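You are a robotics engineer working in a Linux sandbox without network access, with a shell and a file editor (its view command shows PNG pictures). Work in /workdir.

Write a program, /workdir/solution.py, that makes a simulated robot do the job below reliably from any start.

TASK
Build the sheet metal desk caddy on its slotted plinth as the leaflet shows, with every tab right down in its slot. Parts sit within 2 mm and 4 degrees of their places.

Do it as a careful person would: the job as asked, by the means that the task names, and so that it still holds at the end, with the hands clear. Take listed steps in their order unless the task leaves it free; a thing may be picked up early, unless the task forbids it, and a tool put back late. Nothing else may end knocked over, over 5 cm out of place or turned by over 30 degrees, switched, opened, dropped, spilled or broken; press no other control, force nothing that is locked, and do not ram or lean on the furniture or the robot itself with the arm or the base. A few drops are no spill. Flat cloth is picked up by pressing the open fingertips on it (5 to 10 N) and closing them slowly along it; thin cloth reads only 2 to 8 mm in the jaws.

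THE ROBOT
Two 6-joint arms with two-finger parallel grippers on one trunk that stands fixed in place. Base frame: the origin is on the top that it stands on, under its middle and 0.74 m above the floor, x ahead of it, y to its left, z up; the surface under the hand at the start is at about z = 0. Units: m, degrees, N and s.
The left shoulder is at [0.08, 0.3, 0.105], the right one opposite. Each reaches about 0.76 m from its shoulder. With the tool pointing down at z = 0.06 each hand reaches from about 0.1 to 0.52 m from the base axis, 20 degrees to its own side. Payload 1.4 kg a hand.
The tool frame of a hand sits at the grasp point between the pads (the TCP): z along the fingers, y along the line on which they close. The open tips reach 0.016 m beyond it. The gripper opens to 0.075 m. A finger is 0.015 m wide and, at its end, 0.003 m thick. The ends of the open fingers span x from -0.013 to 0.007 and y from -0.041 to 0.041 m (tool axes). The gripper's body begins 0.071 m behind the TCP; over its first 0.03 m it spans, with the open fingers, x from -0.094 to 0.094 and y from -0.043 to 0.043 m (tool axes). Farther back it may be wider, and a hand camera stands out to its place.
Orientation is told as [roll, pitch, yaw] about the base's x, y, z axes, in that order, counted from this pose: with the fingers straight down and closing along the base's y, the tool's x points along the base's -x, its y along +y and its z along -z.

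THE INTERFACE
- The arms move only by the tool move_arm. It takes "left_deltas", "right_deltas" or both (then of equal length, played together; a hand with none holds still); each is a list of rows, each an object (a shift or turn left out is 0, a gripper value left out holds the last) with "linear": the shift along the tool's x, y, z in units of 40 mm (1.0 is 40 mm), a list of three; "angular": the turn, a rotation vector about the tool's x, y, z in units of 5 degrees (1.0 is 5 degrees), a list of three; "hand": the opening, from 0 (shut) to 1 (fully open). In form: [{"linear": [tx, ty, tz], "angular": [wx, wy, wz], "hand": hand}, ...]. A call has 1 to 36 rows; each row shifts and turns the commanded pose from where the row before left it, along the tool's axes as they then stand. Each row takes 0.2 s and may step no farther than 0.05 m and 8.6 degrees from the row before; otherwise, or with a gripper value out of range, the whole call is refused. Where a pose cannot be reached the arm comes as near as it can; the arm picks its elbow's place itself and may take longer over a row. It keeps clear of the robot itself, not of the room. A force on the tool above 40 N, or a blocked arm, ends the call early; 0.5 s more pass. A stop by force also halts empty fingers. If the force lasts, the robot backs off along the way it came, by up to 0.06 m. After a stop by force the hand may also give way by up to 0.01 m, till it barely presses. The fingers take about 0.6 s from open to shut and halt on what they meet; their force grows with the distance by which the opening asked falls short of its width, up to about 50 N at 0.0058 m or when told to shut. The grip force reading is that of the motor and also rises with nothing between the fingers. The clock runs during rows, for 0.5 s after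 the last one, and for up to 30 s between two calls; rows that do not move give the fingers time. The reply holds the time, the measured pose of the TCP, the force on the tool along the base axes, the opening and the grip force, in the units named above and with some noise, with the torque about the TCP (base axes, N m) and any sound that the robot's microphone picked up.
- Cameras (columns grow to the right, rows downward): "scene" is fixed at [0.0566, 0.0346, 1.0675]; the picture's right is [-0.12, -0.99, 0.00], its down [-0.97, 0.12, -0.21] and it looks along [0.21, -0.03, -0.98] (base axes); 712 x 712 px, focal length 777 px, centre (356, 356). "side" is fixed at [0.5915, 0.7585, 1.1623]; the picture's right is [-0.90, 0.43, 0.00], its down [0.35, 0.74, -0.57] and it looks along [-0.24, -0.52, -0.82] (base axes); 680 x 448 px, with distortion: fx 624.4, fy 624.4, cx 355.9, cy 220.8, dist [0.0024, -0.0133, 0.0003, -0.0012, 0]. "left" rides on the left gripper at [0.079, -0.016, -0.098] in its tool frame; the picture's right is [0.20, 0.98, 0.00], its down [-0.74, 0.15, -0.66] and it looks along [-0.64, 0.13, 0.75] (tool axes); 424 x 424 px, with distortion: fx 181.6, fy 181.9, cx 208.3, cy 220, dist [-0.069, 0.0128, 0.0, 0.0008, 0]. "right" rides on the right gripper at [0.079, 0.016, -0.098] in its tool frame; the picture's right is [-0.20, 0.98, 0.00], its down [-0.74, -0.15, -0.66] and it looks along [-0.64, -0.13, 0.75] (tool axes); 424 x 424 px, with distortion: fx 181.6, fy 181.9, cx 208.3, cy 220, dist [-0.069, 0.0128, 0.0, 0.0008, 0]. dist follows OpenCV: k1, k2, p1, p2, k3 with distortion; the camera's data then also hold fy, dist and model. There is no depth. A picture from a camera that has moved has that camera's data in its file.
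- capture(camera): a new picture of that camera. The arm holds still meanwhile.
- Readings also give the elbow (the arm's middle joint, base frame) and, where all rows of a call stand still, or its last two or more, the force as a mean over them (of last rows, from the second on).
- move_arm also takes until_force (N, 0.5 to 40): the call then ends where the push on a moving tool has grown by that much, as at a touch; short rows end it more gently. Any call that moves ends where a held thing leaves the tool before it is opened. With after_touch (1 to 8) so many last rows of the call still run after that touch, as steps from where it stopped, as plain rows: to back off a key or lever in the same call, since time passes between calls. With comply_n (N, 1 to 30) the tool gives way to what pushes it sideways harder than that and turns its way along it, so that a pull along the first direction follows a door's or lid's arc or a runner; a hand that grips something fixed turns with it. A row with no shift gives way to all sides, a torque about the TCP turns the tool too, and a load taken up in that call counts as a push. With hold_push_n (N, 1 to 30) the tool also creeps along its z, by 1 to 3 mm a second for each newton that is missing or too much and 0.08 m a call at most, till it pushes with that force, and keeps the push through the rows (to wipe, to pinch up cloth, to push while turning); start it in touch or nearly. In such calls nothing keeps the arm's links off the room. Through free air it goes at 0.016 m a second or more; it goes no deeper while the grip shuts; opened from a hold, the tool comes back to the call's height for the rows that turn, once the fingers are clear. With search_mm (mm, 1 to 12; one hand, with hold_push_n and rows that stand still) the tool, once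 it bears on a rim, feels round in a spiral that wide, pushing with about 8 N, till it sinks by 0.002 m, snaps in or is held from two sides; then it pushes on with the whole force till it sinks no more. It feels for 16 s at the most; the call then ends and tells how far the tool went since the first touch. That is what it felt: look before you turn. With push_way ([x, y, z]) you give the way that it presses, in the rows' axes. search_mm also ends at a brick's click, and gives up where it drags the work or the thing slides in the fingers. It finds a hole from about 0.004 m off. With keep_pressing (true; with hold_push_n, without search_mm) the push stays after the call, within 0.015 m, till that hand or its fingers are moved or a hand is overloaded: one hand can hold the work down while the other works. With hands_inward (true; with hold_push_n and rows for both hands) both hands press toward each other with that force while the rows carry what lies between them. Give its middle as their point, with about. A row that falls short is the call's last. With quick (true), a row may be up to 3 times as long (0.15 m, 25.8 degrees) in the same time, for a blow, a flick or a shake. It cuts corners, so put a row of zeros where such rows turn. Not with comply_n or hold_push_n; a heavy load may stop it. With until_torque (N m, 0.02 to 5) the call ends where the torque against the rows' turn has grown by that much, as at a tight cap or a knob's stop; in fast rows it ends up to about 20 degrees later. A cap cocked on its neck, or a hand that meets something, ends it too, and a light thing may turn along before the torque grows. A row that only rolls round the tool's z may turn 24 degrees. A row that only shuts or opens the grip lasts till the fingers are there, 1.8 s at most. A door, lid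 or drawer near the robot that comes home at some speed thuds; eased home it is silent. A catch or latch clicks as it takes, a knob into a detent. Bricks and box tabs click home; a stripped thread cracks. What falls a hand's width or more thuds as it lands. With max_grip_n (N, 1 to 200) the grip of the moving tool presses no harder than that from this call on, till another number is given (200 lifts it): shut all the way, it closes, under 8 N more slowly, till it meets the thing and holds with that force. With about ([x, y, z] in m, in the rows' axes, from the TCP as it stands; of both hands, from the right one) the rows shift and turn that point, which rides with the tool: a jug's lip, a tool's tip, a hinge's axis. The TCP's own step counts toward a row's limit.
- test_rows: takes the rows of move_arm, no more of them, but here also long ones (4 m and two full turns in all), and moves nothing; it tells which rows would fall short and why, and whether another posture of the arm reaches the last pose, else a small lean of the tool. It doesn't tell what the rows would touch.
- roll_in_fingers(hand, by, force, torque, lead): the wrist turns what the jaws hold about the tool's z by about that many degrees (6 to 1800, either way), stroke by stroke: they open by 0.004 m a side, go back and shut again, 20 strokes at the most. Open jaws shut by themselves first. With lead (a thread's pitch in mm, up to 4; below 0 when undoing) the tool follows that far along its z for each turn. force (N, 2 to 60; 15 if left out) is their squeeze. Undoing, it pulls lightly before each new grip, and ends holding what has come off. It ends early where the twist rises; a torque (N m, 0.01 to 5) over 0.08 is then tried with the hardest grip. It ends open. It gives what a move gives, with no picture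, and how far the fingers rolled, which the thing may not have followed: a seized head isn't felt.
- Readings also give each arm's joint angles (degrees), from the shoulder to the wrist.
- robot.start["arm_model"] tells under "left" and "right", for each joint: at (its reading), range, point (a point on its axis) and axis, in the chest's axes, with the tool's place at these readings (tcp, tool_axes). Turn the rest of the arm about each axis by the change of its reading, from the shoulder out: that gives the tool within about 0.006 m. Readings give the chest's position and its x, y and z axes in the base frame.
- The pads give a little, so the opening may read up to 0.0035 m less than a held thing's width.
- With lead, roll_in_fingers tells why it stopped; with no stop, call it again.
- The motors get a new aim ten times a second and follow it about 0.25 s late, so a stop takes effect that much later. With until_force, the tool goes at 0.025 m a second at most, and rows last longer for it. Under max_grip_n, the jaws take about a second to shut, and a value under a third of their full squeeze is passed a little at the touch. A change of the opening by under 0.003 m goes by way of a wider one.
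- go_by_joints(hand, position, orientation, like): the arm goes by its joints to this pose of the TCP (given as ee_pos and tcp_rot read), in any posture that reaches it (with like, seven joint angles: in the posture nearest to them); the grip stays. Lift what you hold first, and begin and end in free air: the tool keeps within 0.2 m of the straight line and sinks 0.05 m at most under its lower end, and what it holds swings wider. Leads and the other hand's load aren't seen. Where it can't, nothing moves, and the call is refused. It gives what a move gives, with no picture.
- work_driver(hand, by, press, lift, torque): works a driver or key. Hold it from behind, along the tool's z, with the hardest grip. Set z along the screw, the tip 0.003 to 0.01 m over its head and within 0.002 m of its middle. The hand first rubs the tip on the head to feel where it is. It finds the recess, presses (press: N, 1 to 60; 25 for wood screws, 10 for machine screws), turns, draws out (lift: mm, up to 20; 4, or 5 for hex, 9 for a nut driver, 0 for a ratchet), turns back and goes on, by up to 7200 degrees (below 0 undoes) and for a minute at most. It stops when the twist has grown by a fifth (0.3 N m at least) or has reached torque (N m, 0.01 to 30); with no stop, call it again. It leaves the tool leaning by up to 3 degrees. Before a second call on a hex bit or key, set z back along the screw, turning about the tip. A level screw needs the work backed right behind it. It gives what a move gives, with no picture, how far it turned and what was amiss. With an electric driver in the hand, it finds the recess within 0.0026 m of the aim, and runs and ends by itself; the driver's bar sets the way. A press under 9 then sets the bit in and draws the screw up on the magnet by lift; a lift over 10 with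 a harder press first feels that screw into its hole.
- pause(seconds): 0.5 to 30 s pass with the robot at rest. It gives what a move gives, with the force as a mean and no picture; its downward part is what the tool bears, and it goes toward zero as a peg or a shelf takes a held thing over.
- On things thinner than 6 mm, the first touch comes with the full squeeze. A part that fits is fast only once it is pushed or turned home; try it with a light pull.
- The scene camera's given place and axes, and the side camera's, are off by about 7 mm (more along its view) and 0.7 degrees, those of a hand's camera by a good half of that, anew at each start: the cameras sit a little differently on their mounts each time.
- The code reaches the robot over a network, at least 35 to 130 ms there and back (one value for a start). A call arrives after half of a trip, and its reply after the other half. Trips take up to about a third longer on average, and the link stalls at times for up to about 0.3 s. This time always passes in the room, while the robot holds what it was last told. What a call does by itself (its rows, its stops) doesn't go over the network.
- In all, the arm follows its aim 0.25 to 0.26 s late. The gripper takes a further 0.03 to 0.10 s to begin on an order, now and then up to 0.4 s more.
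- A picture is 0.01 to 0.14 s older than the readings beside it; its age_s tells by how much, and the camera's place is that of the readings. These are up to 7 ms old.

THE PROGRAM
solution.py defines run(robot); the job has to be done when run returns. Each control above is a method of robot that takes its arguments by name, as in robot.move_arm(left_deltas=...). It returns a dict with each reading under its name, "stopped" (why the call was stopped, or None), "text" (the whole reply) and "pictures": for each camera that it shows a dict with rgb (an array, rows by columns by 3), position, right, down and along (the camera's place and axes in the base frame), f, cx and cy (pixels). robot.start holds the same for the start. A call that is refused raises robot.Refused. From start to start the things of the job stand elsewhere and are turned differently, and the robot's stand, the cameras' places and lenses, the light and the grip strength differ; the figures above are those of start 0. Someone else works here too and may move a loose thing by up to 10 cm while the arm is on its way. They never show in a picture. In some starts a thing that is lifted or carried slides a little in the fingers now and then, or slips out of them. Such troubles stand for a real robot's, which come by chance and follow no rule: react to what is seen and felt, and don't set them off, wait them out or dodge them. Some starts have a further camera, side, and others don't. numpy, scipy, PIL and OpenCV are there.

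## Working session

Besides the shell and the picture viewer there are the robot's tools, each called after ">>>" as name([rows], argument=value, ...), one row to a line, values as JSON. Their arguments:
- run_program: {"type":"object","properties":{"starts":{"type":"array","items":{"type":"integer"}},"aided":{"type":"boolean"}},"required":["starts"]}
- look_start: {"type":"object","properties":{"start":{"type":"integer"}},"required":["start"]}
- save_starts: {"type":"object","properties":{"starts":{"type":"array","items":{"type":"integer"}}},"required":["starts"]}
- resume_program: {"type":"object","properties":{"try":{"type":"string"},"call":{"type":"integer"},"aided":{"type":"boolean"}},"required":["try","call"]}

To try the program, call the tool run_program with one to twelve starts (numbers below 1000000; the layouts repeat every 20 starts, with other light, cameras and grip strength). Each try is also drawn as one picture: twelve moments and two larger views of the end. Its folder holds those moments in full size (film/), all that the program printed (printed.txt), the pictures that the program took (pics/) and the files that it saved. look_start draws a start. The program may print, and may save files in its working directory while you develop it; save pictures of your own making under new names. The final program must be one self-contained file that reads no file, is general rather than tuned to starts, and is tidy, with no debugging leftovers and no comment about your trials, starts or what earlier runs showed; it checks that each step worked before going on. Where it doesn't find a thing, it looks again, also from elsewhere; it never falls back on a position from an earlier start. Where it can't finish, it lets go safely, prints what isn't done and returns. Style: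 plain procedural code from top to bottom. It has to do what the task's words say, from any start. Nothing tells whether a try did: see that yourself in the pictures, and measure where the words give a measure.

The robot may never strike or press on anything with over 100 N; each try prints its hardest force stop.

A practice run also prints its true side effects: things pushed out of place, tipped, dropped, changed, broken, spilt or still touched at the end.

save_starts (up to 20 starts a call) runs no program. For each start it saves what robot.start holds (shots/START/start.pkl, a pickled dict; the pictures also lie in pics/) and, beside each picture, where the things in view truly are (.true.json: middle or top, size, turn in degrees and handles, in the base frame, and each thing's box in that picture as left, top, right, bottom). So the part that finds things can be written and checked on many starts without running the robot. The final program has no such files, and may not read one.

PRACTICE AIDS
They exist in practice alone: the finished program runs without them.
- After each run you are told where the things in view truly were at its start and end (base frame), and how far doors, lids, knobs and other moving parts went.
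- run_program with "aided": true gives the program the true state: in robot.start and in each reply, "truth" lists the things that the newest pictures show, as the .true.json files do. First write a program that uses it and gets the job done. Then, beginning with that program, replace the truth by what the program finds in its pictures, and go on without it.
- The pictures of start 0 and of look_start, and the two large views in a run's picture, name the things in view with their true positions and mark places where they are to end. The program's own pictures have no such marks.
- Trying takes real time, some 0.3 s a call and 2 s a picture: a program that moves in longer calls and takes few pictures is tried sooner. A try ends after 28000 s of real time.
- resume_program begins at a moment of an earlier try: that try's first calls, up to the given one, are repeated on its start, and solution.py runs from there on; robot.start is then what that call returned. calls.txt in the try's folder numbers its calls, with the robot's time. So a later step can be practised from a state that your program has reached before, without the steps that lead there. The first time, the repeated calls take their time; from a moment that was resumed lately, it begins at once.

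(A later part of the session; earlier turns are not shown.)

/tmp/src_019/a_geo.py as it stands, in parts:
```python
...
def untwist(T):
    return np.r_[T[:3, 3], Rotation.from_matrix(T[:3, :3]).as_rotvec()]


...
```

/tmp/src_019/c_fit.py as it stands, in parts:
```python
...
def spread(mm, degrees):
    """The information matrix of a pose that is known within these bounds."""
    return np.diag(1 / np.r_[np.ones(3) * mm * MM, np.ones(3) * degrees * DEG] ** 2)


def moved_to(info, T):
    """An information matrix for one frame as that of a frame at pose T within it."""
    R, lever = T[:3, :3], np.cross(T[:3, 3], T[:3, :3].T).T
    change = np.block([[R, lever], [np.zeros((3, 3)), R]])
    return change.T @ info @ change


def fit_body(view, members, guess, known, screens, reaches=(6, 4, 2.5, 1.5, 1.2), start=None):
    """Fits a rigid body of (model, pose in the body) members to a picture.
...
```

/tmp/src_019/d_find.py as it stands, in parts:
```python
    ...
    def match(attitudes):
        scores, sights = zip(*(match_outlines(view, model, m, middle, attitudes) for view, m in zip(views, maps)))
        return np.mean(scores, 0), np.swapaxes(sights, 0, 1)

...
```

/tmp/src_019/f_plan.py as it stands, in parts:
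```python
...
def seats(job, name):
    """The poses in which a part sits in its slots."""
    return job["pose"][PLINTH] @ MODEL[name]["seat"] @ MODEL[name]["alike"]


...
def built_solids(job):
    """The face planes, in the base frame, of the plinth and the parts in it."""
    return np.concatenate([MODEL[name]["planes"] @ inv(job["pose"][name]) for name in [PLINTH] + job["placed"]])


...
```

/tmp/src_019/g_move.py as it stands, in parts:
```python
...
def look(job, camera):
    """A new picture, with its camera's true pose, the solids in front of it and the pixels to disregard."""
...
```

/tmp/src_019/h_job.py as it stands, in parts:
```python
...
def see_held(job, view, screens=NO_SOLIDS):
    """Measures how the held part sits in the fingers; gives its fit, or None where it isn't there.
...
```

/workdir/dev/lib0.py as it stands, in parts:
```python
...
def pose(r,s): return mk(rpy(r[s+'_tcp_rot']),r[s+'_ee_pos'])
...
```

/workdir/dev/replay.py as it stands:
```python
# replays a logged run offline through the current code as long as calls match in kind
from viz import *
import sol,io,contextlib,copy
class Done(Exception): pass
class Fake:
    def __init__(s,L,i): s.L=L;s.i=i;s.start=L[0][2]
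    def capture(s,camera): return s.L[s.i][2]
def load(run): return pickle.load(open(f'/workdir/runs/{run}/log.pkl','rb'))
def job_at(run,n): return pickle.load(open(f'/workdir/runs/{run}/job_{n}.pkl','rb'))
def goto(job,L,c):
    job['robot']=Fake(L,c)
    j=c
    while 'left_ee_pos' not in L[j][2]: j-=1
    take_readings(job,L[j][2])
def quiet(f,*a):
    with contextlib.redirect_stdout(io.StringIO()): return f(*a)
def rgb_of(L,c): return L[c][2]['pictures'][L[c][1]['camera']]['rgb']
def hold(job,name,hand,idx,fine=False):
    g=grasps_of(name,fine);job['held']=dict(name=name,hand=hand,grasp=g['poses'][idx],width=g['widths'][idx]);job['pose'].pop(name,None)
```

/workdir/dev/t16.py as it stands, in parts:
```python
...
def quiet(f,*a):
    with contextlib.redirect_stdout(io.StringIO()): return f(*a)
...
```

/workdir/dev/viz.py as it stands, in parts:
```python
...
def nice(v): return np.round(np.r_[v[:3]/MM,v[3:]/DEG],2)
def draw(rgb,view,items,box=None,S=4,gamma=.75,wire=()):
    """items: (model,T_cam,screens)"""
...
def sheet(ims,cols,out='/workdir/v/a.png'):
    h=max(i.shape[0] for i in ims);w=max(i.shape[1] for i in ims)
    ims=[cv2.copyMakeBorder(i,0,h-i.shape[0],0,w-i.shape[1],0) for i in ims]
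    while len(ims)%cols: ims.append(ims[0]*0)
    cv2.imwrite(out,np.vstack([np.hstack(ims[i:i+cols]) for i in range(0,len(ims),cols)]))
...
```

```bash
cd /workdir; awk -F'[][]' '$2>=85 && $2<=210' runs/019_start9/dev.txt | grep -v "DEV   fit\|DEV   bear\|DEV note\|DEV stage\|DEV   up" | cut -c1-150 | head -120
```

```text
[85] DEV held 0.79 0.92 206 [-0.04  0.03  0.01  0.11 -0.06 -0.01]
[85] DEV asm 0.72 0.91 386 [-0.72 -1.11 -0.08 -0.47 -0.28 -0.06]
[85] DEV sight [-0.11 -1.06  8.04 -0.6   0.26  0.1 ] tips [-0.14 -1.14  8.06] F [0.4 1.6 3.9]
[85] DEV miss [-0.12 -1.11] step [-0.06  0.64] lift 13.9
[91] DEV held 0.77 0.91 165 [ 0.06 -0.01 -0.08 -0.05  0.02 -0.06]
[91] DEV asm 0.71 0.91 370 [-0.25 -0.02  0.26 -0.48 -0.19 -0.01]
[91] DEV sight [-0.1  -0.27  0.05 -0.29 -0.1  -0.01] tips [-0.08 -0.31  0.06] F [1.6 4.8 3.8]
[91] DEV seated after 1 misses
[92] DEV gap 8.0 8.0
[95] DEV asm 0.76 0.92 448 [-0.24  0.62  0.41 -0.48 -0.32 -0.  ]
[95] DEV check note pocket 0.78 193 across 0.2 along 0.3 angle 0.3 [-0.19 -0.32 -0.1  -0.19  0.25  0.04]
[95] ==== BUILD tall pen tube cpu 17
[96] DEV travel right 2 [-2.23 -1.54 -1.19 -0.11  0.08 -0.05]
[97] DEV plan tall pen tube right 0.032 [ -1.81   0.    84.76   0.   -15.     0.  ] True [ 0.27  -0.031  0.018] 0.6 t 143.2
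[97] DEV gap 8.0 8.0
[98] DEV travel right 1 [ 1.21 -3.47 -2.95  0.26 -0.19  0.55]
[99] DEV pick [-1.72 -1.47 -1.44 -1.1  -0.35  0.26]
[101] DEV down [-0.67  0.48 -1.62 -0.11 -0.04 -0.37]
[103] DEV lifted 0.0315
[104] DEV fresh 0.61 0.87 150 None
[104] DEV held 0.61 0.87 150 [ 0.41 -0.58 -0.28  0.4   0.32  0.71]
[104] DEV plan tall pen tube right 0.032 [ -1.31   0.58  85.66   0.31 -15.46   0.76] True [ 0.27  -0.031  0.018] 0.5 t 157.6
[105] DEV travel right 3 [ 0.13  1.31 -4.93 -0.35 -0.05 -0.43]
[106] DEV fresh 0.66 0.87 166 was 0.17
[106] DEV held 0.66 0.87 166 [ 7.46  1.91 13.2  -4.04 -5.13  0.64]
[106] DEV asm 0.68 0.87 400 [ 0.69  2.96 -0.59 -0.08 -0.41  0.02]
[106] DEV sight [-5.   12.84 13.03  4.35 -5.54  0.92] tips [-4.24 13.45 13.09] F [-0.1  0.4  2.3]
[107] The tall pen tube: it has slid in the fingers.
[107] DEV plan tall pen tube right 0.032 [  3.67  -0.31 100.08  -3.82 -10.35   0.85] True [ 0.268 -0.034  0.018] 0.7 t 165.5
[108] DEV travel right 1 [-0.98  0.75 -1.01  0.16 -0.64  0.42]
[109] DEV held 0.60 0.83 159 [-0.13 -0.08  0.24 -0.17 -0.   -0.18]
[109] DEV asm 0.74 0.92 475 [ 0.48  1.56 -0.49 -0.03 -0.67  0.13]
[109] DEV sight [-5.33  2.16 23.12  0.04 -1.18 -0.31] tips [-5.17  2.16 23.12] F [-2.1 -2.9 -2.1]
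[110] DEV hover [-0.12  0.16 17.3  -0.05  0.3   0.17]
[111] DEV hover [-1.25 -0.84 12.14 -0.25  0.41  0.04]
[112] DEV hover [-0.58 -0.05 12.08 -0.15  0.31  0.05]
[115] DEV held 0.58 0.80 144 [ 0.01 -0.05  0.05  0.04  0.01  0.23]
[115] DEV asm 0.69 0.84 427 [-0.48 -0.89 -0.47 -0.07 -0.44 -0.01]
[115] DEV sight [-0.9  -0.41  4.47  0.21  0.3  -0.27] tips [-0.94 -0.38  4.47] F [1.  1.4 2.8]
[120] DEV held 0.57 0.80 144 [ 0.02  0.    0.03  0.02  0.01 -0.02]
[120] DEV asm 0.70 0.88 448 [ 0.27 -0.47 -0.5  -0.09 -0.33  0.14]
[120] DEV sight [-0.97 -0.44  4.39  0.96 -0.05 -0.27] tips [-0.97 -0.31  4.39] F [1.1 2.6 8.9]
[126] DEV held 0.59 0.82 147 [ 0.08  0.06 -0.09  0.06 -0.05 -0.04]
[126] DEV asm 0.70 0.88 449 [ 0.18 -0.38 -1.13  0.02 -0.36  0.06]
[126] DEV sight [-1.07 -0.4   4.32  0.96 -0.25 -0.09] tips [-1.03 -0.27  4.32] F [ 1.2  0.7 15. ]
[130] DEV held 0.58 0.80 144 [-0.09 -0.05  0.08 -0.01  0.04  0.01]
[130] DEV asm 0.70 0.87 439 [-1.06  0.07 -1.39  0.09 -0.4  -0.03]
[130] DEV sight [-1.17 -0.24  4.11  0.55 -0.15  0.06] tips [-1.14 -0.16  4.11] F [ 0.   0.5 19.5]
[130] DEV miss [-1.82 -0.01] step [1.56 0.01] lift 37.3
[136] DEV held 0.58 0.84 151 [-0.07 -0.02 -0.01  0.01  0.01  0.06]
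[136] DEV asm 0.74 0.89 447 [-1.23  0.54 -0.37 -0.13 -0.38 -0.09]
[136] DEV sight [-0.9   0.59  4.69 -2.45  0.8  -0.11] tips [-1.01  0.24  4.7 ] F [1.2 1.8 6.7]
[141] DEV held 0.59 0.83 150 [ 0.04 -0.    0.05 -0.    0.   -0.09]
[141] DEV asm 0.71 0.88 445 [-0.85 -0.29 -0.94  0.03 -0.41 -0.12]
[141] DEV sight [-1.14 -0.03  4.23  1.19 -0.25  0.6 ] tips [-1.11  0.13  4.23] F [ 0.   1.9 10.4]
[146] DEV held 0.59 0.82 147 [-0.04  0.01  0.02  0.05  0.    0.02]
[146] DEV asm 0.71 0.88 445 [-0.72  0.09 -1.24  0.06 -0.36 -0.02]
[146] DEV sight [-1.06  0.01  4.18  0.62  0.01  0.54] tips [-1.06  0.1   4.18] F [-1.1  1.6 15.4]
[150] DEV held 0.60 0.84 152 [ 0.02 -0.05 -0.03  0.01 -0.02  0.16]
[150] DEV asm 0.70 0.87 436 [-0.82 -0.17 -1.39  0.12 -0.38 -0.02]
[150] DEV sight [-1.01  0.21  4.12  0.83 -0.16  0.24] tips [-0.99  0.33  4.12] F [-0.3  1.9 19.7]
[150] DEV miss [-1.67  0.47] step [ 1.45 -0.33] lift 37.6
[156] DEV held 0.64 0.85 164 [ 0.13  0.07 -0.22  0.06  0.06  0.02]
[156] DEV asm 0.75 0.90 485 [-0.73  0.55 -0.69  0.03 -0.33 -0.05]
[156] DEV sight [ 6.66  3.84 12.14 -1.18 -0.62 -0.88] tips [ 6.74  3.67 12.14] F [-0.9 -0.4  7.4]
[156] DEV miss [7.35 3.46] step [-4.86 -2.42] lift 18.3
[161] DEV held 0.59 0.83 160 [-0.01 -0.05 -0.01 -0.02  0.01  0.2 ]
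[161] DEV asm 0.71 0.87 432 [ 0.24 -0.09 -0.75 -0.06 -0.53  0.08]
[161] DEV sight [ 5.25  0.21 12.12 -1.04 -0.44 -0.53] tips [ 5.31  0.06 12.12] F [0.  1.3 6.5]
[161] DEV miss [ 5.93 -0.12] step [-3.87  0.08] lift 17.1
[166] DEV held 0.60 0.83 159 [-0.01  0.01 -0.01  0.01  0.01  0.  ]
[166] DEV asm 0.70 0.88 471 [-0.39  0.02 -0.67  0.06 -0.48  0.04]
[166] DEV sight [ 2.58  0.52 12.   -0.24 -0.27 -0.66] tips [ 2.61  0.49 12.  ] F [0.9 2.4 4.7]
[166] DEV miss [3.24 0.32] step [-1.99 -0.22] lift 14.9
[171] DEV held 0.58 0.84 161 [ 0.02  0.01 -0.04  0.01  0.   -0.04]
[171] DEV asm 0.70 0.88 463 [-0.4  -0.16 -0.42 -0.01 -0.6  -0.01]
[171] DEV sight [ 0.55  0.29 12.06 -0.27 -0.28 -0.16] tips [ 0.59  0.25 12.06] F [1.7 1.1 5.9]
[171] DEV miss [1.23 0.09] step [-0.72 -0.06] lift 16.4
[176] DEV held 0.60 0.84 162 [ 0.    0.06 -0.    0.11 -0.04 -0.17]
[176] DEV asm 0.71 0.89 462 [-0.2   0.07 -0.68 -0.01 -0.56 -0.05]
[176] DEV sight [ 0.48 -0.45 12.25 -0.22  0.08  0.14] tips [ 0.47 -0.48 12.25] F [-0.3  2.1  6.8]
[176] DEV miss [ 1.1  -0.63] step [-0.63  0.44] lift 17.5
[181] DEV held 0.59 0.84 162 [ 0.02 -0.   -0.03  0.    0.02  0.01]
[181] DEV asm 0.71 0.89 461 [-0.23 -0.22 -0.52 -0.1  -0.64  0.08]
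[181] DEV sight [ 0.35 -0.37 12.21 -0.31 -0.13  0.09] tips [ 0.37 -0.41 12.21] F [1.2 2.4 6.5]
[181] DEV miss [ 1.01 -0.57] step [-0.56  0.4 ] lift 17.1
[186] DEV held 0.59 0.84 161 [-0.07 -0.1   0.11 -0.11  0.02  0.2 ]
[186] DEV asm 0.71 0.87 448 [-0.36  0.14 -0.67  0.01 -0.54  0.03]
[186] DEV sight [ 0.42  1.19 12.1   0.26 -0.12 -0.19] tips [ 0.44  1.23 12.1 ] F [0.6 1.1 6. ]
[186] DEV miss [1.07 1.07] step [-0.61 -0.75] lift 16.5
[191] DEV held 0.58 0.84 161 [ 0.01  0.   -0.01  0.01  0.02  0.08]
[191] DEV asm 0.70 0.85 438 [-0.34  0.16 -0.91  0.04 -0.62 -0.04]
[191] DEV sight [ 0.05  0.2  12.08  0.24 -0.17  0.01] tips [ 0.08  0.23 12.08] F [1.7 3.3 5.5]
[191] DEV miss [0.72 0.08] step [-0.5 -0.2] lift 15.9
[196] DEV held 0.59 0.84 162 [-0.06 -0.04  0.08 -0.03 -0.05 -0.04]
[196] DEV asm 0.70 0.86 445 [-0.5  -0.35 -0.64  0.02 -0.61  0.04]
[196] DEV sight [-0.07  0.52 12.08  0.23  0.03 -0.23] tips [-0.08  0.56 12.08] F [0.  1.1 6.9]
[196] DEV miss [0.56 0.4 ] step [-0.39 -0.42] lift 17.6
[201] DEV held 0.61 0.85 164 [ 0.09  0.14 -0.11  0.17  0.02 -0.2 ]
[201] DEV asm 0.70 0.86 447 [-0.21 -0.29 -0.73 -0.01 -0.57 -0.  ]
[201] DEV sight [ 0.28 -0.34 12.13 -0.29 -0.06  0.13] tips [ 0.29 -0.38 12.13] F [0.4 2.1 5.4]
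[201] DEV miss [ 0.93 -0.54] step [-0.65  0.23] lift 15.8
[204] The tall pen tube: its tabs didn't find their slots.
[204] DEV plan tall pen tube right 0.032 [  3.6   -0.22 100.16  -3.62 -10.41   1.09] True [ 0.267 -0.034  0.018] 0.7 t 246.8
[205] DEV travel right 1 [-0.36 -2.57 -3.37  0.23  0.1   0.47]
[206] DEV held 0.61 0.84 162 [-0.32 -0.26  0.31 -0.1   0.11 -0.13]
[206] DEV asm 0.81 0.93 489 [-0.16 -4.23  0.56 -0.48 -0.25  0.35]
[206] DEV sight [-3.    5.94 25.22 -0.37  0.54 -0.65] tips [-3.07  5.89 25.22] F [2.5 3.1 1.4]
[207] DEV hover [ 0.96  2.34 18.2  -0.35 -0.31  0.49]
[208] DEV hover [ 0.11  0.08 13.97  0.03 -0.2   0.16]
```

```bash
cd /workdir/dev; export OMP_NUM_THREADS=1 OPENBLAS_NUM_THREADS=1; ls ../runs/019_start9 | tr '\n' ' '; cat > t34.py <<'EOF'
from t31 import *
run='019_start9';L=load(run);job=job_at(run,105);ims=[]
for c in (104,106,115,171):
    goto(job,L,c);view=look(job,'right');held=job['held'];M=MODEL[held['name']]
    j=copy.deepcopy({k:v for k,v in job.items() if k!='robot'}) if c==104 else job
    fit=see_held(j,view,built_solids(job)@view['pose'])
    print(c,nice(untwist(j['held']['grasp']@FINGERS_DOWN)), L[c-1][2]['right_grip_width'])
    ims.append(draw(rgb_of(L,c),view,[(M,fit['pose'],view['screens'])],box=[130,150,290,330],S=5))
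    ims.append(cv2.resize((255*(rgb_of(L,c)[150:330,130:290,::-1]/255)**.75).astype(np.uint8),None,fx=5,fy=5,interpolation=cv2.INTER_CUBIC))
sheet([cv2.resize(i,None,fx=.6,fy=.6,interpolation=cv2.INTER_AREA) for i in ims[::2]+ims[1::2]],4)
EOF
python t34.py
```

```text
calls.txt dev.txt film film.png job_105.pkl job_108.pkl job_20.pkl job_205.pkl job_31.pkl job_335.pkl job_490.pkl job_581.pkl job_597.pkl job_600.pkl job_620.pkl job_621.pkl job_630.pkl job_649.pkl job_650.pkl job_659.pkl job_67.pkl job_676.pkl job_677.pkl job_68.pkl job_686.pkl job_689.pkl job_704.pkl job_705.pkl job_714.pkl job_79.pkl job_95.pkl job_96.pkl log.pkl pics printed.txt solution.py DEV held 0.61 0.85 145 [ 0.01 -0.11  0.03 -0.01  0.03  0.52]
104 [ -1.32   0.69  85.69   0.22 -15.49   1.27] 0.0315
DEV fresh 0.66 0.87 166 was 0.17
DEV held 0.66 0.87 166 [ 7.46  1.91 13.2  -4.04 -5.13  0.64]
106 [  3.67  -0.31 100.08  -3.82 -10.35   0.85] 0.0307
DEV fresh 0.60 0.82 144 was 0.58
DEV held 0.58 0.80 144 [-0.12 -0.13  0.29 -0.13  0.01  0.05]
115 [  3.5   -0.16 100.33  -3.96 -10.36   0.9 ] 0.0307
DEV held 0.58 0.84 161 [ 0.07 -0.02 -0.22  0.21  0.08  0.28]
171 [  3.61  -0.16 100.13  -3.77 -10.43   1.2 ] 0.0307
```

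View /workdir/v/a.png

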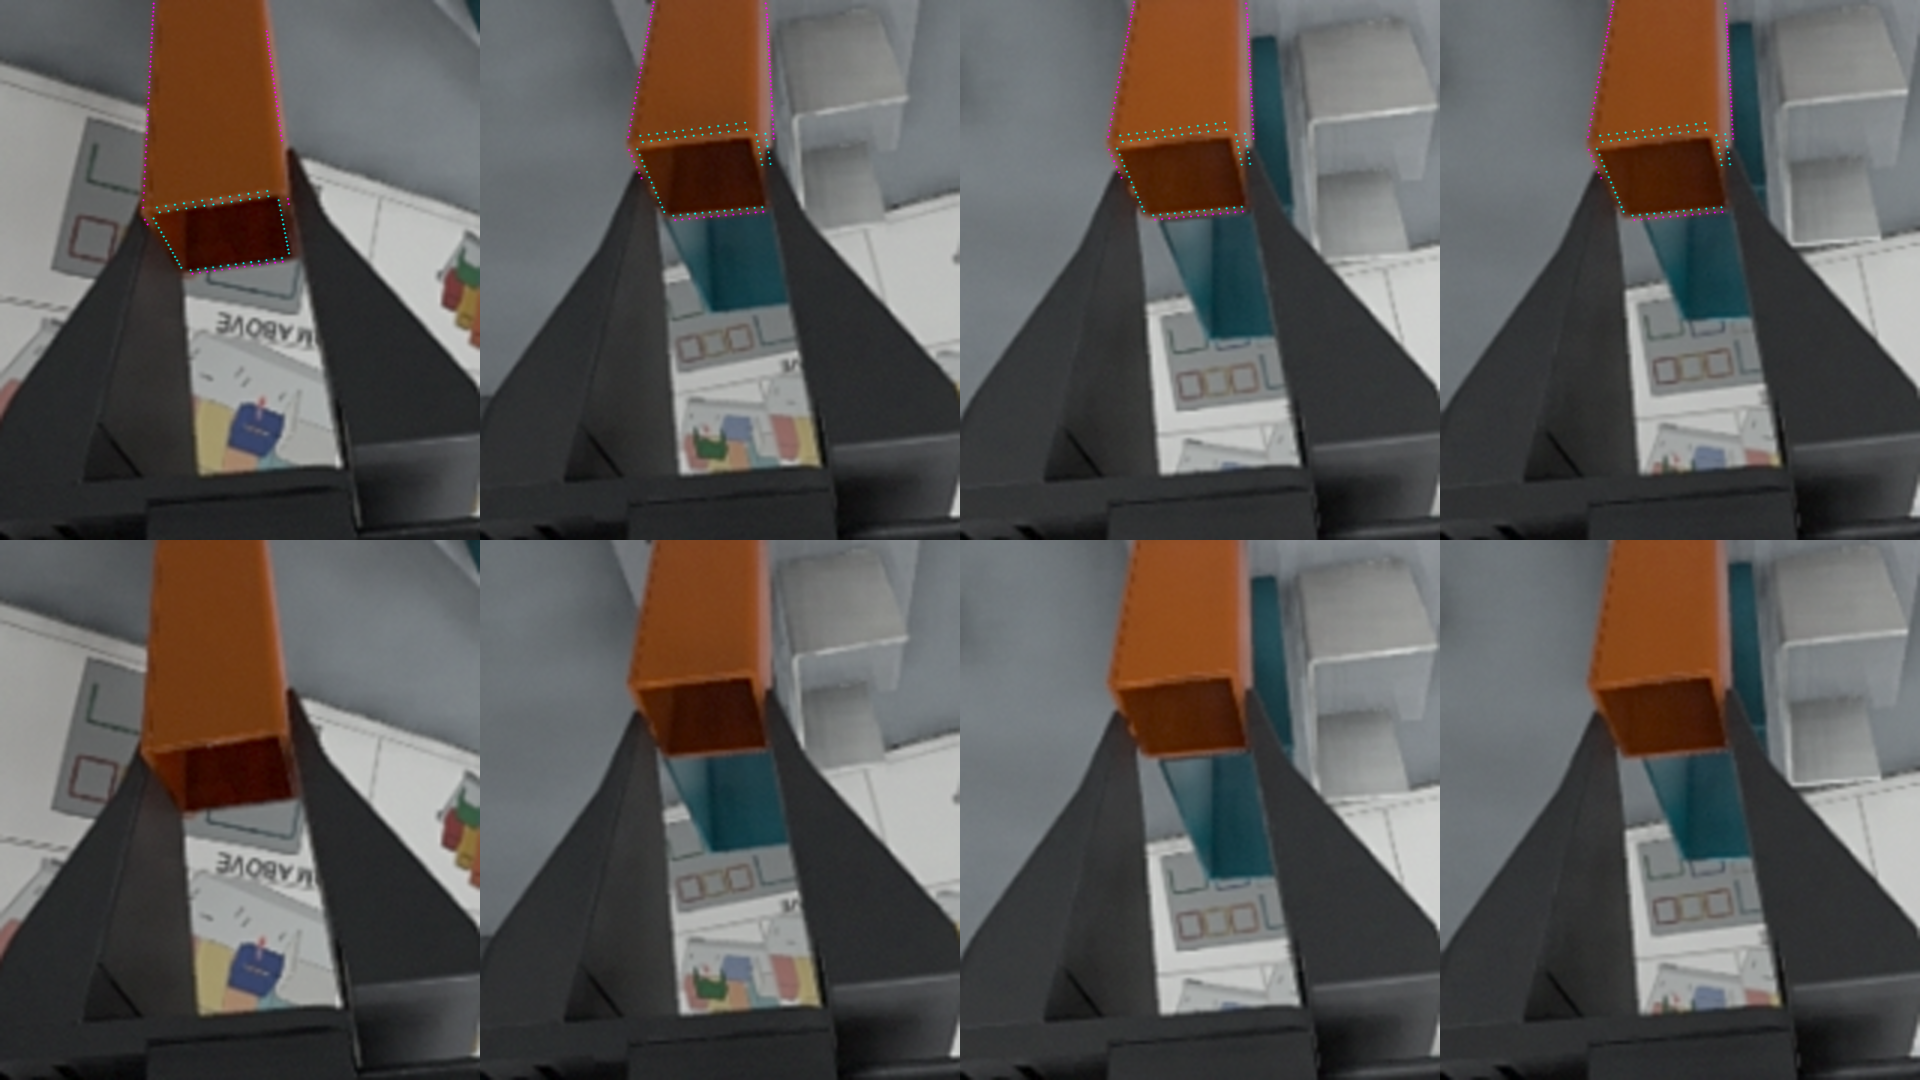

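```bash
cd /workdir/dev; export OMP_NUM_THREADS=1 OPENBLAS_NUM_THREADS=1; sed -i 's/130,150,290,330/150,70,260,180/; s/150:330,130:290/70:180,150:260/; s/S=5/S=7/; s/fx=5,fy=5/fx=7,fy=7/' t34.py; python t34.py >/dev/null; awk -F'[][]' '$2>=560 && $2<=622' ../runs/019_start9/dev.txt | grep -v "DEV   fit\|DEV   bear\|DEV note\|DEV stage\|DEV   up\|DEV asm\|DEV hover" | cut -c1-150 | head -60
```

```text
[563] DEV held 0.68 0.90 158 [-0.02  0.01  0.05 -0.    0.05 -0.02]
[563] DEV sight [-0.74 -0.27  2.71 -0.22 -0.51  0.04] tips [-0.67 -0.3   2.71] F [-2.6 -2.6 18.2]
[563] DEV miss [-1.42 -0.12] step [ 1.14 -0.06] lift 37.1
[569] DEV held 0.73 0.93 177 [ 0.02 -0.01 -0.05  0.01 -0.01  0.12]
[569] DEV sight [10.52 -2.28 11.07  0.25  0.22  0.14] tips [10.49 -2.25 11.07] F [0.9 0.  5.6]
[570] The tall pen tube: its tabs didn't find their slots.
[570] DEV plan tall pen tube right 0.032 [  0.58   0.78 100.64  -2.96 -12.99   0.33] False [ 0.395 -0.315  0.008] 4.0 t 544.8
[571] DEV travel right 3 [ 0.9   2.67 -1.65 -0.53  0.25 -0.63]
[572] DEV fresh 0.59 0.94 179 was 0.60
[572] DEV held 0.60 0.86 164 [ 0.28  0.14 -0.38  0.01 -0.12 -0.2 ]
[578] DEV gap 8.0 8.0
[581] DEV travel right 1 [-2.23  1.21 -1.63  0.06 -0.52  0.16]
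[582] DEV inspect tall pen tube [ 0.413 -0.318  0.025]
[583] DEV travel right 1 [ 0.61  1.83 -2.38  0.12  0.33  0.58]
[585] DEV travel right 1 [ 2.22  1.59  1.17 -0.33  0.25 -1.42]
[586] DEV lying [ 0.3979 -0.3122  0.0496] 0.99
[586] DEV   choice 1.317 0.993 0.81 [-0. -0.  1.] [ 398. -312.   52.]
[586] DEV   choice 1.317 0.993 0.81 [ 0. -0.  1.] [ 398. -312.   52.]
[586] DEV   choice 1.317 0.993 0.81 [0. 0. 1.] [ 398. -312.   52.]
[586] DEV   choice 1.317 0.993 0.81 [-0.  0.  1.] [ 398. -312.   52.]
[586] DEV   choice 1.231 0.983 0.62 [ 0.  0. -1.] [ 398. -313.   54.]
[586] DEV   choice 1.232 0.983 0.62 [-0. -0. -1.] [ 398. -313.   54.]
[586] DEV   choice 1.231 0.983 0.62 [-0.  0. -1.] [ 398. -313.   54.]
[586] DEV   choice 1.231 0.983 0.62 [ 0. -0. -1.] [ 398. -313.   54.]
[586] DEV   choice 1.319 0.995 0.81 [-0. -0.  1.] [ 398. -312.   52.]
[586] DEV   choice 1.319 0.995 0.81 [0. 0. 1.] [ 398. -312.   52.]
[586] DEV   choice 1.319 0.995 0.81 [ 0. -0.  1.] [ 398. -312.   52.]
[586] DEV   choice 1.319 0.995 0.81 [-0.  0.  1.] [ 398. -312.   52.]
[586] DEV   choice 1.230 0.985 0.61 [-0. -0. -1.] [ 397. -312.   58.]
[586] DEV   choice 1.230 0.985 0.61 [-0.  0. -1.] [ 397. -312.   58.]
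[586] DEV   choice 1.231 0.985 0.61 [ 0. -0. -1.] [ 397. -312.   58.]
[586] DEV   choice 1.230 0.985 0.61 [-0.  0. -1.] [ 397. -312.   58.]
[586] DEV lies [ 0.398 -0.312  0.008] [0. 0. 1.] [[ 0.398 -0.312  0.049]]
[587] DEV travel right 1 [-2.7   1.16  0.6   0.39 -0.13  0.88]
[587] DEV plan tall pen tube right 0.032 [  0.    -2.68  84.47  17.65  17.65 -88.74] True [ 0.269 -0.031  0.018] 0.9 t 593.7
[587] DEV gap 8.0 8.0
[588] DEV travel right 1 [ 0.11  4.81  2.96 -0.39 -0.14  0.3 ]
[589] DEV pick [ 2.08  2.15 -0.88  0.35 -0.4   0.11]
[591] DEV pick [ 2.25  2.83 -0.96  0.37 -0.27  0.25]
[593] DEV down [-0.44  0.8   1.63 -0.42  0.03 -0.03]
[595] DEV lifted 0.0313
[596] DEV fresh 0.67 0.91 156 None
[596] DEV held 0.67 0.91 156 [ 0.89  0.03  0.12  0.31 -0.15  0.4 ]
[596] DEV plan tall pen tube right 0.032 [ -0.03  -2.61  82.84  18.09  17.48 -88.39] True [ 0.269 -0.031  0.018] 0.4 t 609.5
[597] DEV travel right 4 [ 0.23 -0.12 -1.82 -0.33  0.35  0.17]
[598] DEV fresh 0.86 0.92 157 was 0.60
[598] DEV held 0.86 0.92 157 [-2.17 -0.26  5.21 -0.22 -1.15 -0.19]
[598] DEV sight [ -0.72 -10.19  18.23  -0.44  -0.76  -0.05] tips [ -0.61 -10.25  18.23] F [-1.2  0.8 -0.2]
[599] The tall pen tube: it has slid in the fingers.
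[599] DEV plan tall pen tube right 0.032 [  0.21  -2.72  88.48  18.79  18.58 -88.39] True [ 0.27  -0.031  0.018] 0.3 t 617.3
[600] DEV travel right 1 [ 1.12 -1.04 -1.37  0.04 -0.48 -0.23]
[601] DEV held 0.85 0.92 156 [-0.05 -0.02  0.05  0.01  0.02 -0.03]
[601] DEV sight [-1.87 -8.75 23.54 -0.12 -0.39  0.27] tips [-1.81 -8.76 23.54] F [0.4 1.5 1.2]
[605] DEV held 0.88 0.95 160 [ 0.08 -0.   -0.14 -0.12 -0.01  0.1 ]
[605] DEV sight [0.13 0.54 7.4  0.17 0.33 0.13] tips [0.08 0.56 7.4 ] F [-0.8  2.1  2.7]
[605] DEV miss [0.13 0.65] step [-0.23 -0.73] lift 13.0
[610] DEV held 0.84 0.91 155 [-0.06 -0.    0.12  0.04 -0.   -0.05]
[610] DEV sight [-1.11  2.37  7.48  0.74  0.58 -0.12] tips [-1.19  2.48  7.48] F [-1.4  1.8  5.1]
[610] DEV miss [-1.15  2.56] step [ 0.66 -2.07] lift 16.0
[616] DEV held 0.84 0.91 132 [-0.03 -0.03  0.02  0.02 -0.03  0.02]
```

View /workdir/v/a.png

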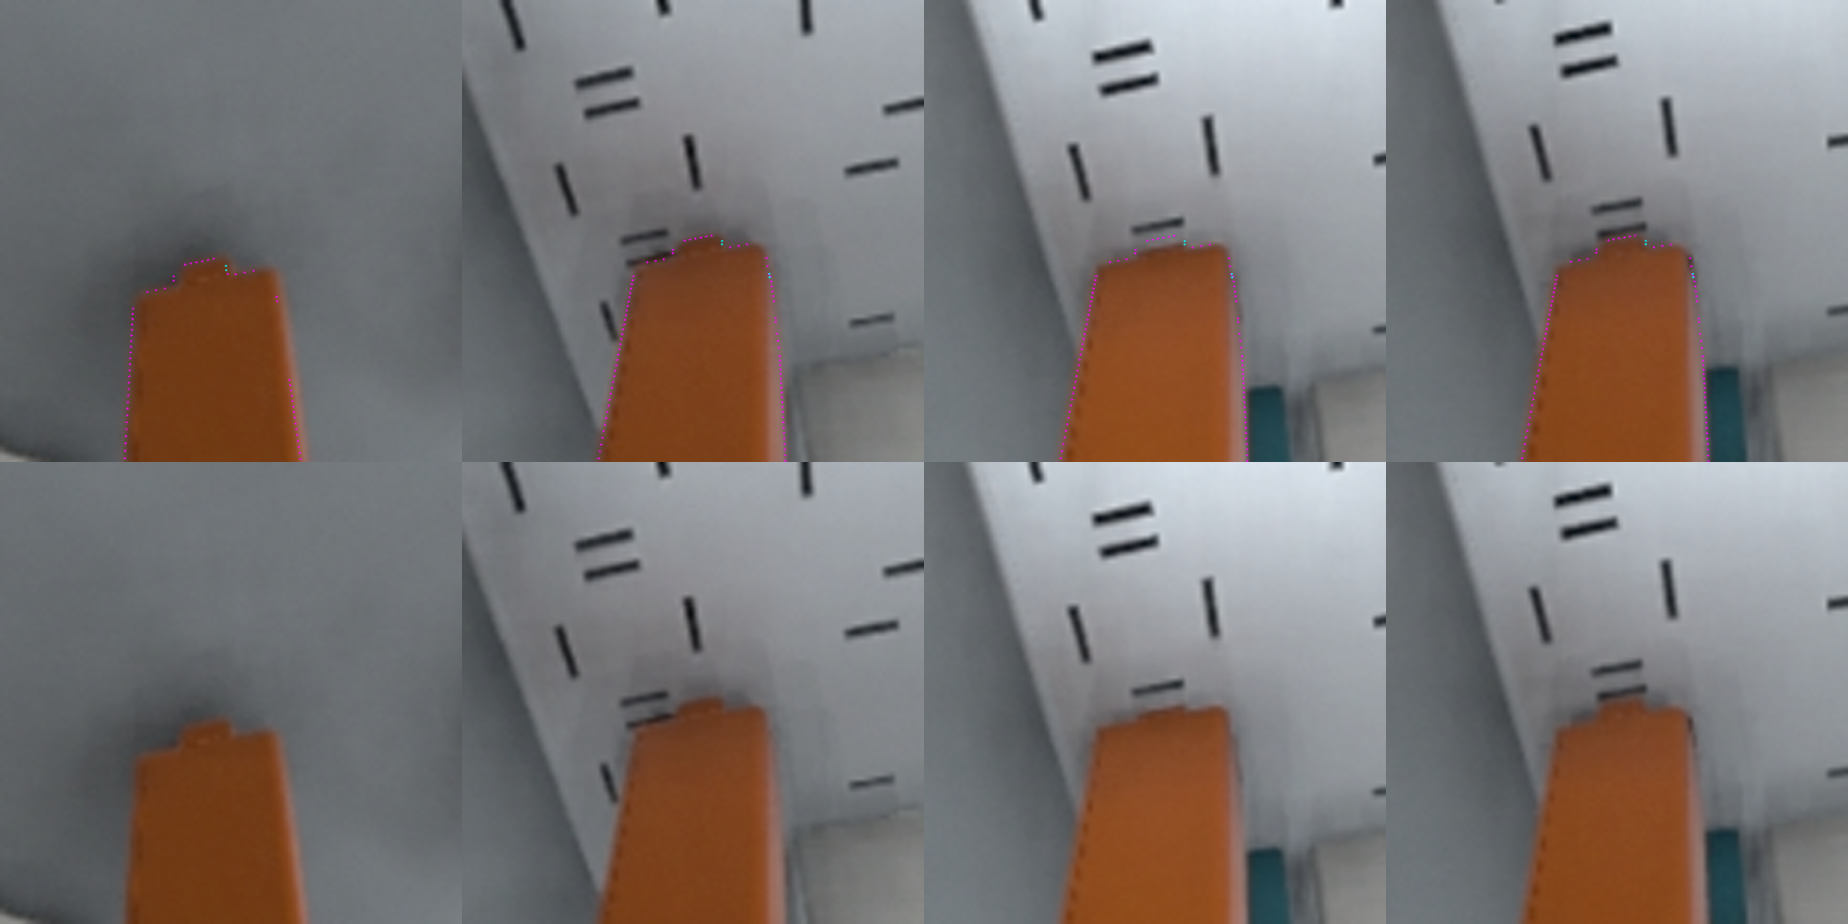

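```bash
cd /workdir/dev; export OMP_NUM_THREADS=1 OPENBLAS_NUM_THREADS=1; cat > t35.py <<'EOF'
from t31 import *
run='019_start9';L=load(run);job=job_at(run,108);held=job['held'];M=MODEL[held['name']]
for c in (106,109,171,176,186):
    goto(job,L,c);view=look(job,'right');to=inv(job['right']['mount']);place=inv(held['grasp'])
    pl=quiet(see_assembly,job,view,M['planes']@inv(to@place))
    T=to@place;out=[]
    for k in range(4):
        f=fit_body(view,[(M,SAME)],T,moved_to(spread(np.array([4,.6,4]),np.array([.7,4,.7])),place),view['screens'],(3,2,1.5,1.2));T=f['pose']
        poses=inv(pl['pose']@inv(job['pose'][PLINTH])@seats(job,held['name']))@T;pose=poses[np.argmax(poses[:,0,0])]
        out.append('%.1f m%.2f'%(pose[2,3]/MM,f['match']))
    print(c,out,nice(untwist(inv(T)@to@FINGERS_DOWN)),(np.sqrt(np.diag(inv(f['info'])))/np.repeat([MM,DEG],3)).round(2))
EOF
python t35.py; cat > t36.py <<'EOF'
# tap statistics from logs: heights at misses, at seat
import re,sys,glob,numpy as np
for f in sorted(glob.glob('/workdir/runs/%s_*/dev.txt'%sys.argv[1])) or sorted(glob.glob('/workdir/runs/%s_*/printed.txt'%sys.argv[1])):
    out=[];last=None
    for l in open(f):
        if 'BUILD' in l: out.append('|')
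        m=re.search(r'tips \[(.*?)\]',l)
        if m: last=[float(x) for x in m[1].split()]
        if 'DEV miss' in l: out.append('%.1f'%last[2])
        if 'seated after' in l: out.append('[%.1f]'%last[2])
        if re.match(r'\[\d+\] The .*:',l): out.append('!'+l.split(':')[1].split()[-2])
    print(f.split('/')[-2],' '.join(out)[:330])
EOF
python t36.py 017; python t36.py 018; python t36.py 019
```

```text
106 ['13.0 m0.66', '13.0 m0.66', '12.9 m0.66', '12.9 m0.66'] [  3.5   -0.2  100.25  -4.02 -10.42   0.5 ] [0.24 0.13 0.39 0.15 0.21 0.38]
109 ['22.9 m0.60', '21.8 m0.63', '20.8 m0.68', '20.8 m0.68'] [ -0.53   1.28 102.67  -5.02 -12.03  -0.92] [0.28 0.14 0.37 0.13 0.2  0.36]
171 ['10.5 m0.64', '9.9 m0.67', '9.8 m0.67', '9.7 m0.67'] [ -0.85   1.22 102.49  -4.72 -12.76  -0.04] [0.31 0.17 0.36 0.14 0.2  0.39]
176 ['10.8 m0.67', '10.2 m0.69', '10.1 m0.69', '10.0 m0.69'] [ -0.55   1.1  102.4   -4.49 -12.37  -0.81] [0.32 0.14 0.36 0.13 0.21 0.36]
186 ['10.3 m0.67', '9.5 m0.70', '9.4 m0.70', '9.4 m0.70'] [ -1.33   1.23 102.96  -4.62 -12.68  -0.2 ] [0.3  0.15 0.36 0.13 0.2  0.36]
017_start0 | 8.1 8.1 [-0.1] | 7.8 7.8 [-0.1] | 8.2 8.3 8.2 8.1 8.2 [0.1] | 8.9 8.9 [1.2] | [-0.5] | 7.1 7.4 [-0.3] | !they [-0.8]
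017_start1 | !it [0.3] | 8.3 8.2 8.0 [0.1] | 8.9 9.1 9.2 9.2 9.2 9.1 [1.2] | 8.1 7.8 6.0 6.3 6.3 6.2 6.5 6.0 6.1 13.3 12.8 12.4 !it !it !it !it !it !it !it !it !it 12.0 13.1 !it 12.2 12.7 11.9 !it !it !it 11.0 !it !it !it
017_start2 | 8.4 8.4 [0.2] | [0.2] | 8.1 8.1 [-0.1] | 7.9 8.4 [-0.1] | !it [-0.5] | 7.8 [-0.3] | 7.5 7.5 [-0.7]
017_start3 | !its 7.3 [-0.5] | [-0.1] | 7.9 8.1 7.8 [0.3] | 8.3 8.2 8.2 8.1 [-0.1] | 7.1 7.2 7.2 7.3 7.2 [-0.7] | !of [0.1] | !it !it !they !they !they !they !they !they !they 7.8 7.8 7.5 7.5 [-0.4]
018_start10 | 7.0 [-0.7] | 8.1 8.0 8.1 [0.3] | 7.6 7.8 7.7 7.5 7.3 7.7 7.5 [-0.8] | [0.4] | !it !it 8.9 !it 7.5 !it !it !it !it !it !it 11.8 12.4 12.4 12.3 12.4 12.0 12.4 12.5 12.2 12.3 12.2 12.0 12.0 12.2 !their 13.9 !it 12.0 14.4 11.8 12.0 12.4 12.2 12.6 12.3 12.5 12.2 12.3 12.4 12.3 12.3 !their [0.5] | [0.1] | 8.2 8.0 8.0 [0.2]
018_start11 | [-0.7] | 7.7 7.7 7.6 7.5 [-0.2] | [1.7] | 8.3 8.5 [0.1] | !it 7.7 7.0 !it !it !it !it !it !it !it !it !it !it !it 7.8 !it
018_start4 | 7.2 [-0.6] | !it 8.3 8.3 8.4 [-0.1] | !they !they !they !they !they !they !it 7.3 7.5 [-0.2] | 8.4 8.4 [-0.8] | 8.3 8.3 [0.3] | 7.6 [-0.0] | 7.9 [-0.1]
018_start5 | 7.5 [-0.5] | 8.0 8.0 7.8 7.8 [-0.1] | 7.7 [-0.2] | 8.3 8.3 [0.1] | 8.2 [0.1] | [-0.3] | [-0.1]
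018_start6 | 7.5 [-0.8] | 7.7 7.8 [-0.2] | 8.4 8.4 8.3 8.5 8.4 8.3 8.5 8.3 8.3 8.4 9.0 [0.2] !slots 8.3 8.4 [0.2] | 6.7 6.8 [0.4] | 7.3 [-0.8] | [-0.8] | 8.3 8.2 [0.6]
018_start7 | 7.7 7.6 7.6 7.4 [-0.4] | 7.8 7.6 7.6 [-0.4] | 7.5 7.4 7.4 9.7 9.4 9.5 9.6 9.8 9.8 9.8 9.7 9.9 9.8 9.9 !their 9.7 9.8 9.8 9.4 9.5 9.7 9.7 9.5 9.5 9.6 9.6 9.7 9.7 9.5 !their 9.5 9.5 9.6 9.6 9.5 9.6 9.4 9.7 9.5 9.5 9.6 9.6 9.6 9.6 !their 7.3 7.3 7.4 [-0.6] | [0.8] | 12.9 12.9 12.8 12.8 13.1 13.2 13.0 13.4 13.4 13.2 13.2 13.1 13.3
018_start8 | [-0.7] | 8.0 [0.1] | 9.8 9.9 9.7 9.7 9.6 9.6 9.6 [1.8] | 8.4 8.5 [0.3] | !they 8.2 [-0.1] | 8.0 8.1 [0.2] | 8.1 8.0 7.9 7.8 [0.1]
018_start9 | !they !they !they !they !they !they !they !they !they !they !they !they !they !they !they !they
019_start11 | 8.1 8.2 7.6 [0.0] | 7.7 7.7 [0.3] | 7.7 7.7 7.7 [-0.2] | !the [-0.0] | 7.3 7.4 7.3 [-0.7] | [-0.8] | [-0.3]
019_start12 | 7.7 7.5 7.4 7.3 6.9 [-0.3] | 7.9 7.8 7.9 7.8 7.7 7.7 7.9 [0.1] | [-0.1] | 6.5 [0.4] | !it 7.1 7.0 6.8 [0.3] | 7.2 [-0.8] | !it 8.0 8.0 7.6 [-0.1]
019_start7 | 7.8 7.8 [-0.1] | 7.8 7.7 7.6 7.6 7.5 7.5 7.5 7.6 [-0.6] | 7.3 7.4 [-0.5] | 8.5 8.6 8.6 8.5 [0.3] | 8.0 8.2 8.2 [0.0] | 7.8 7.7 7.7 [-0.1] | 8.6 8.6 [0.4]
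019_start9 | 8.0 7.7 7.9 8.0 7.8 [-0.0] | 8.1 [0.1] | !the 4.1 4.1 12.1 12.1 12.0 12.1 12.2 12.2 12.1 12.1 12.1 12.1 !their 11.6 11.7 11.4 3.6 3.6 12.0 12.0 11.9 11.7 11.6 3.6 3.6 !their 11.7 11.7 11.7 3.6 3.5 3.7 3.5 3.5 3.7 !their 10.8 10.8 2.6 2.7 2.7 !their !the 7.4 7.5 [-0.7] | 8.7 [0.1] | 7.1 [-1.2] | !the [-0.6] | 8.0 [0.2]
```

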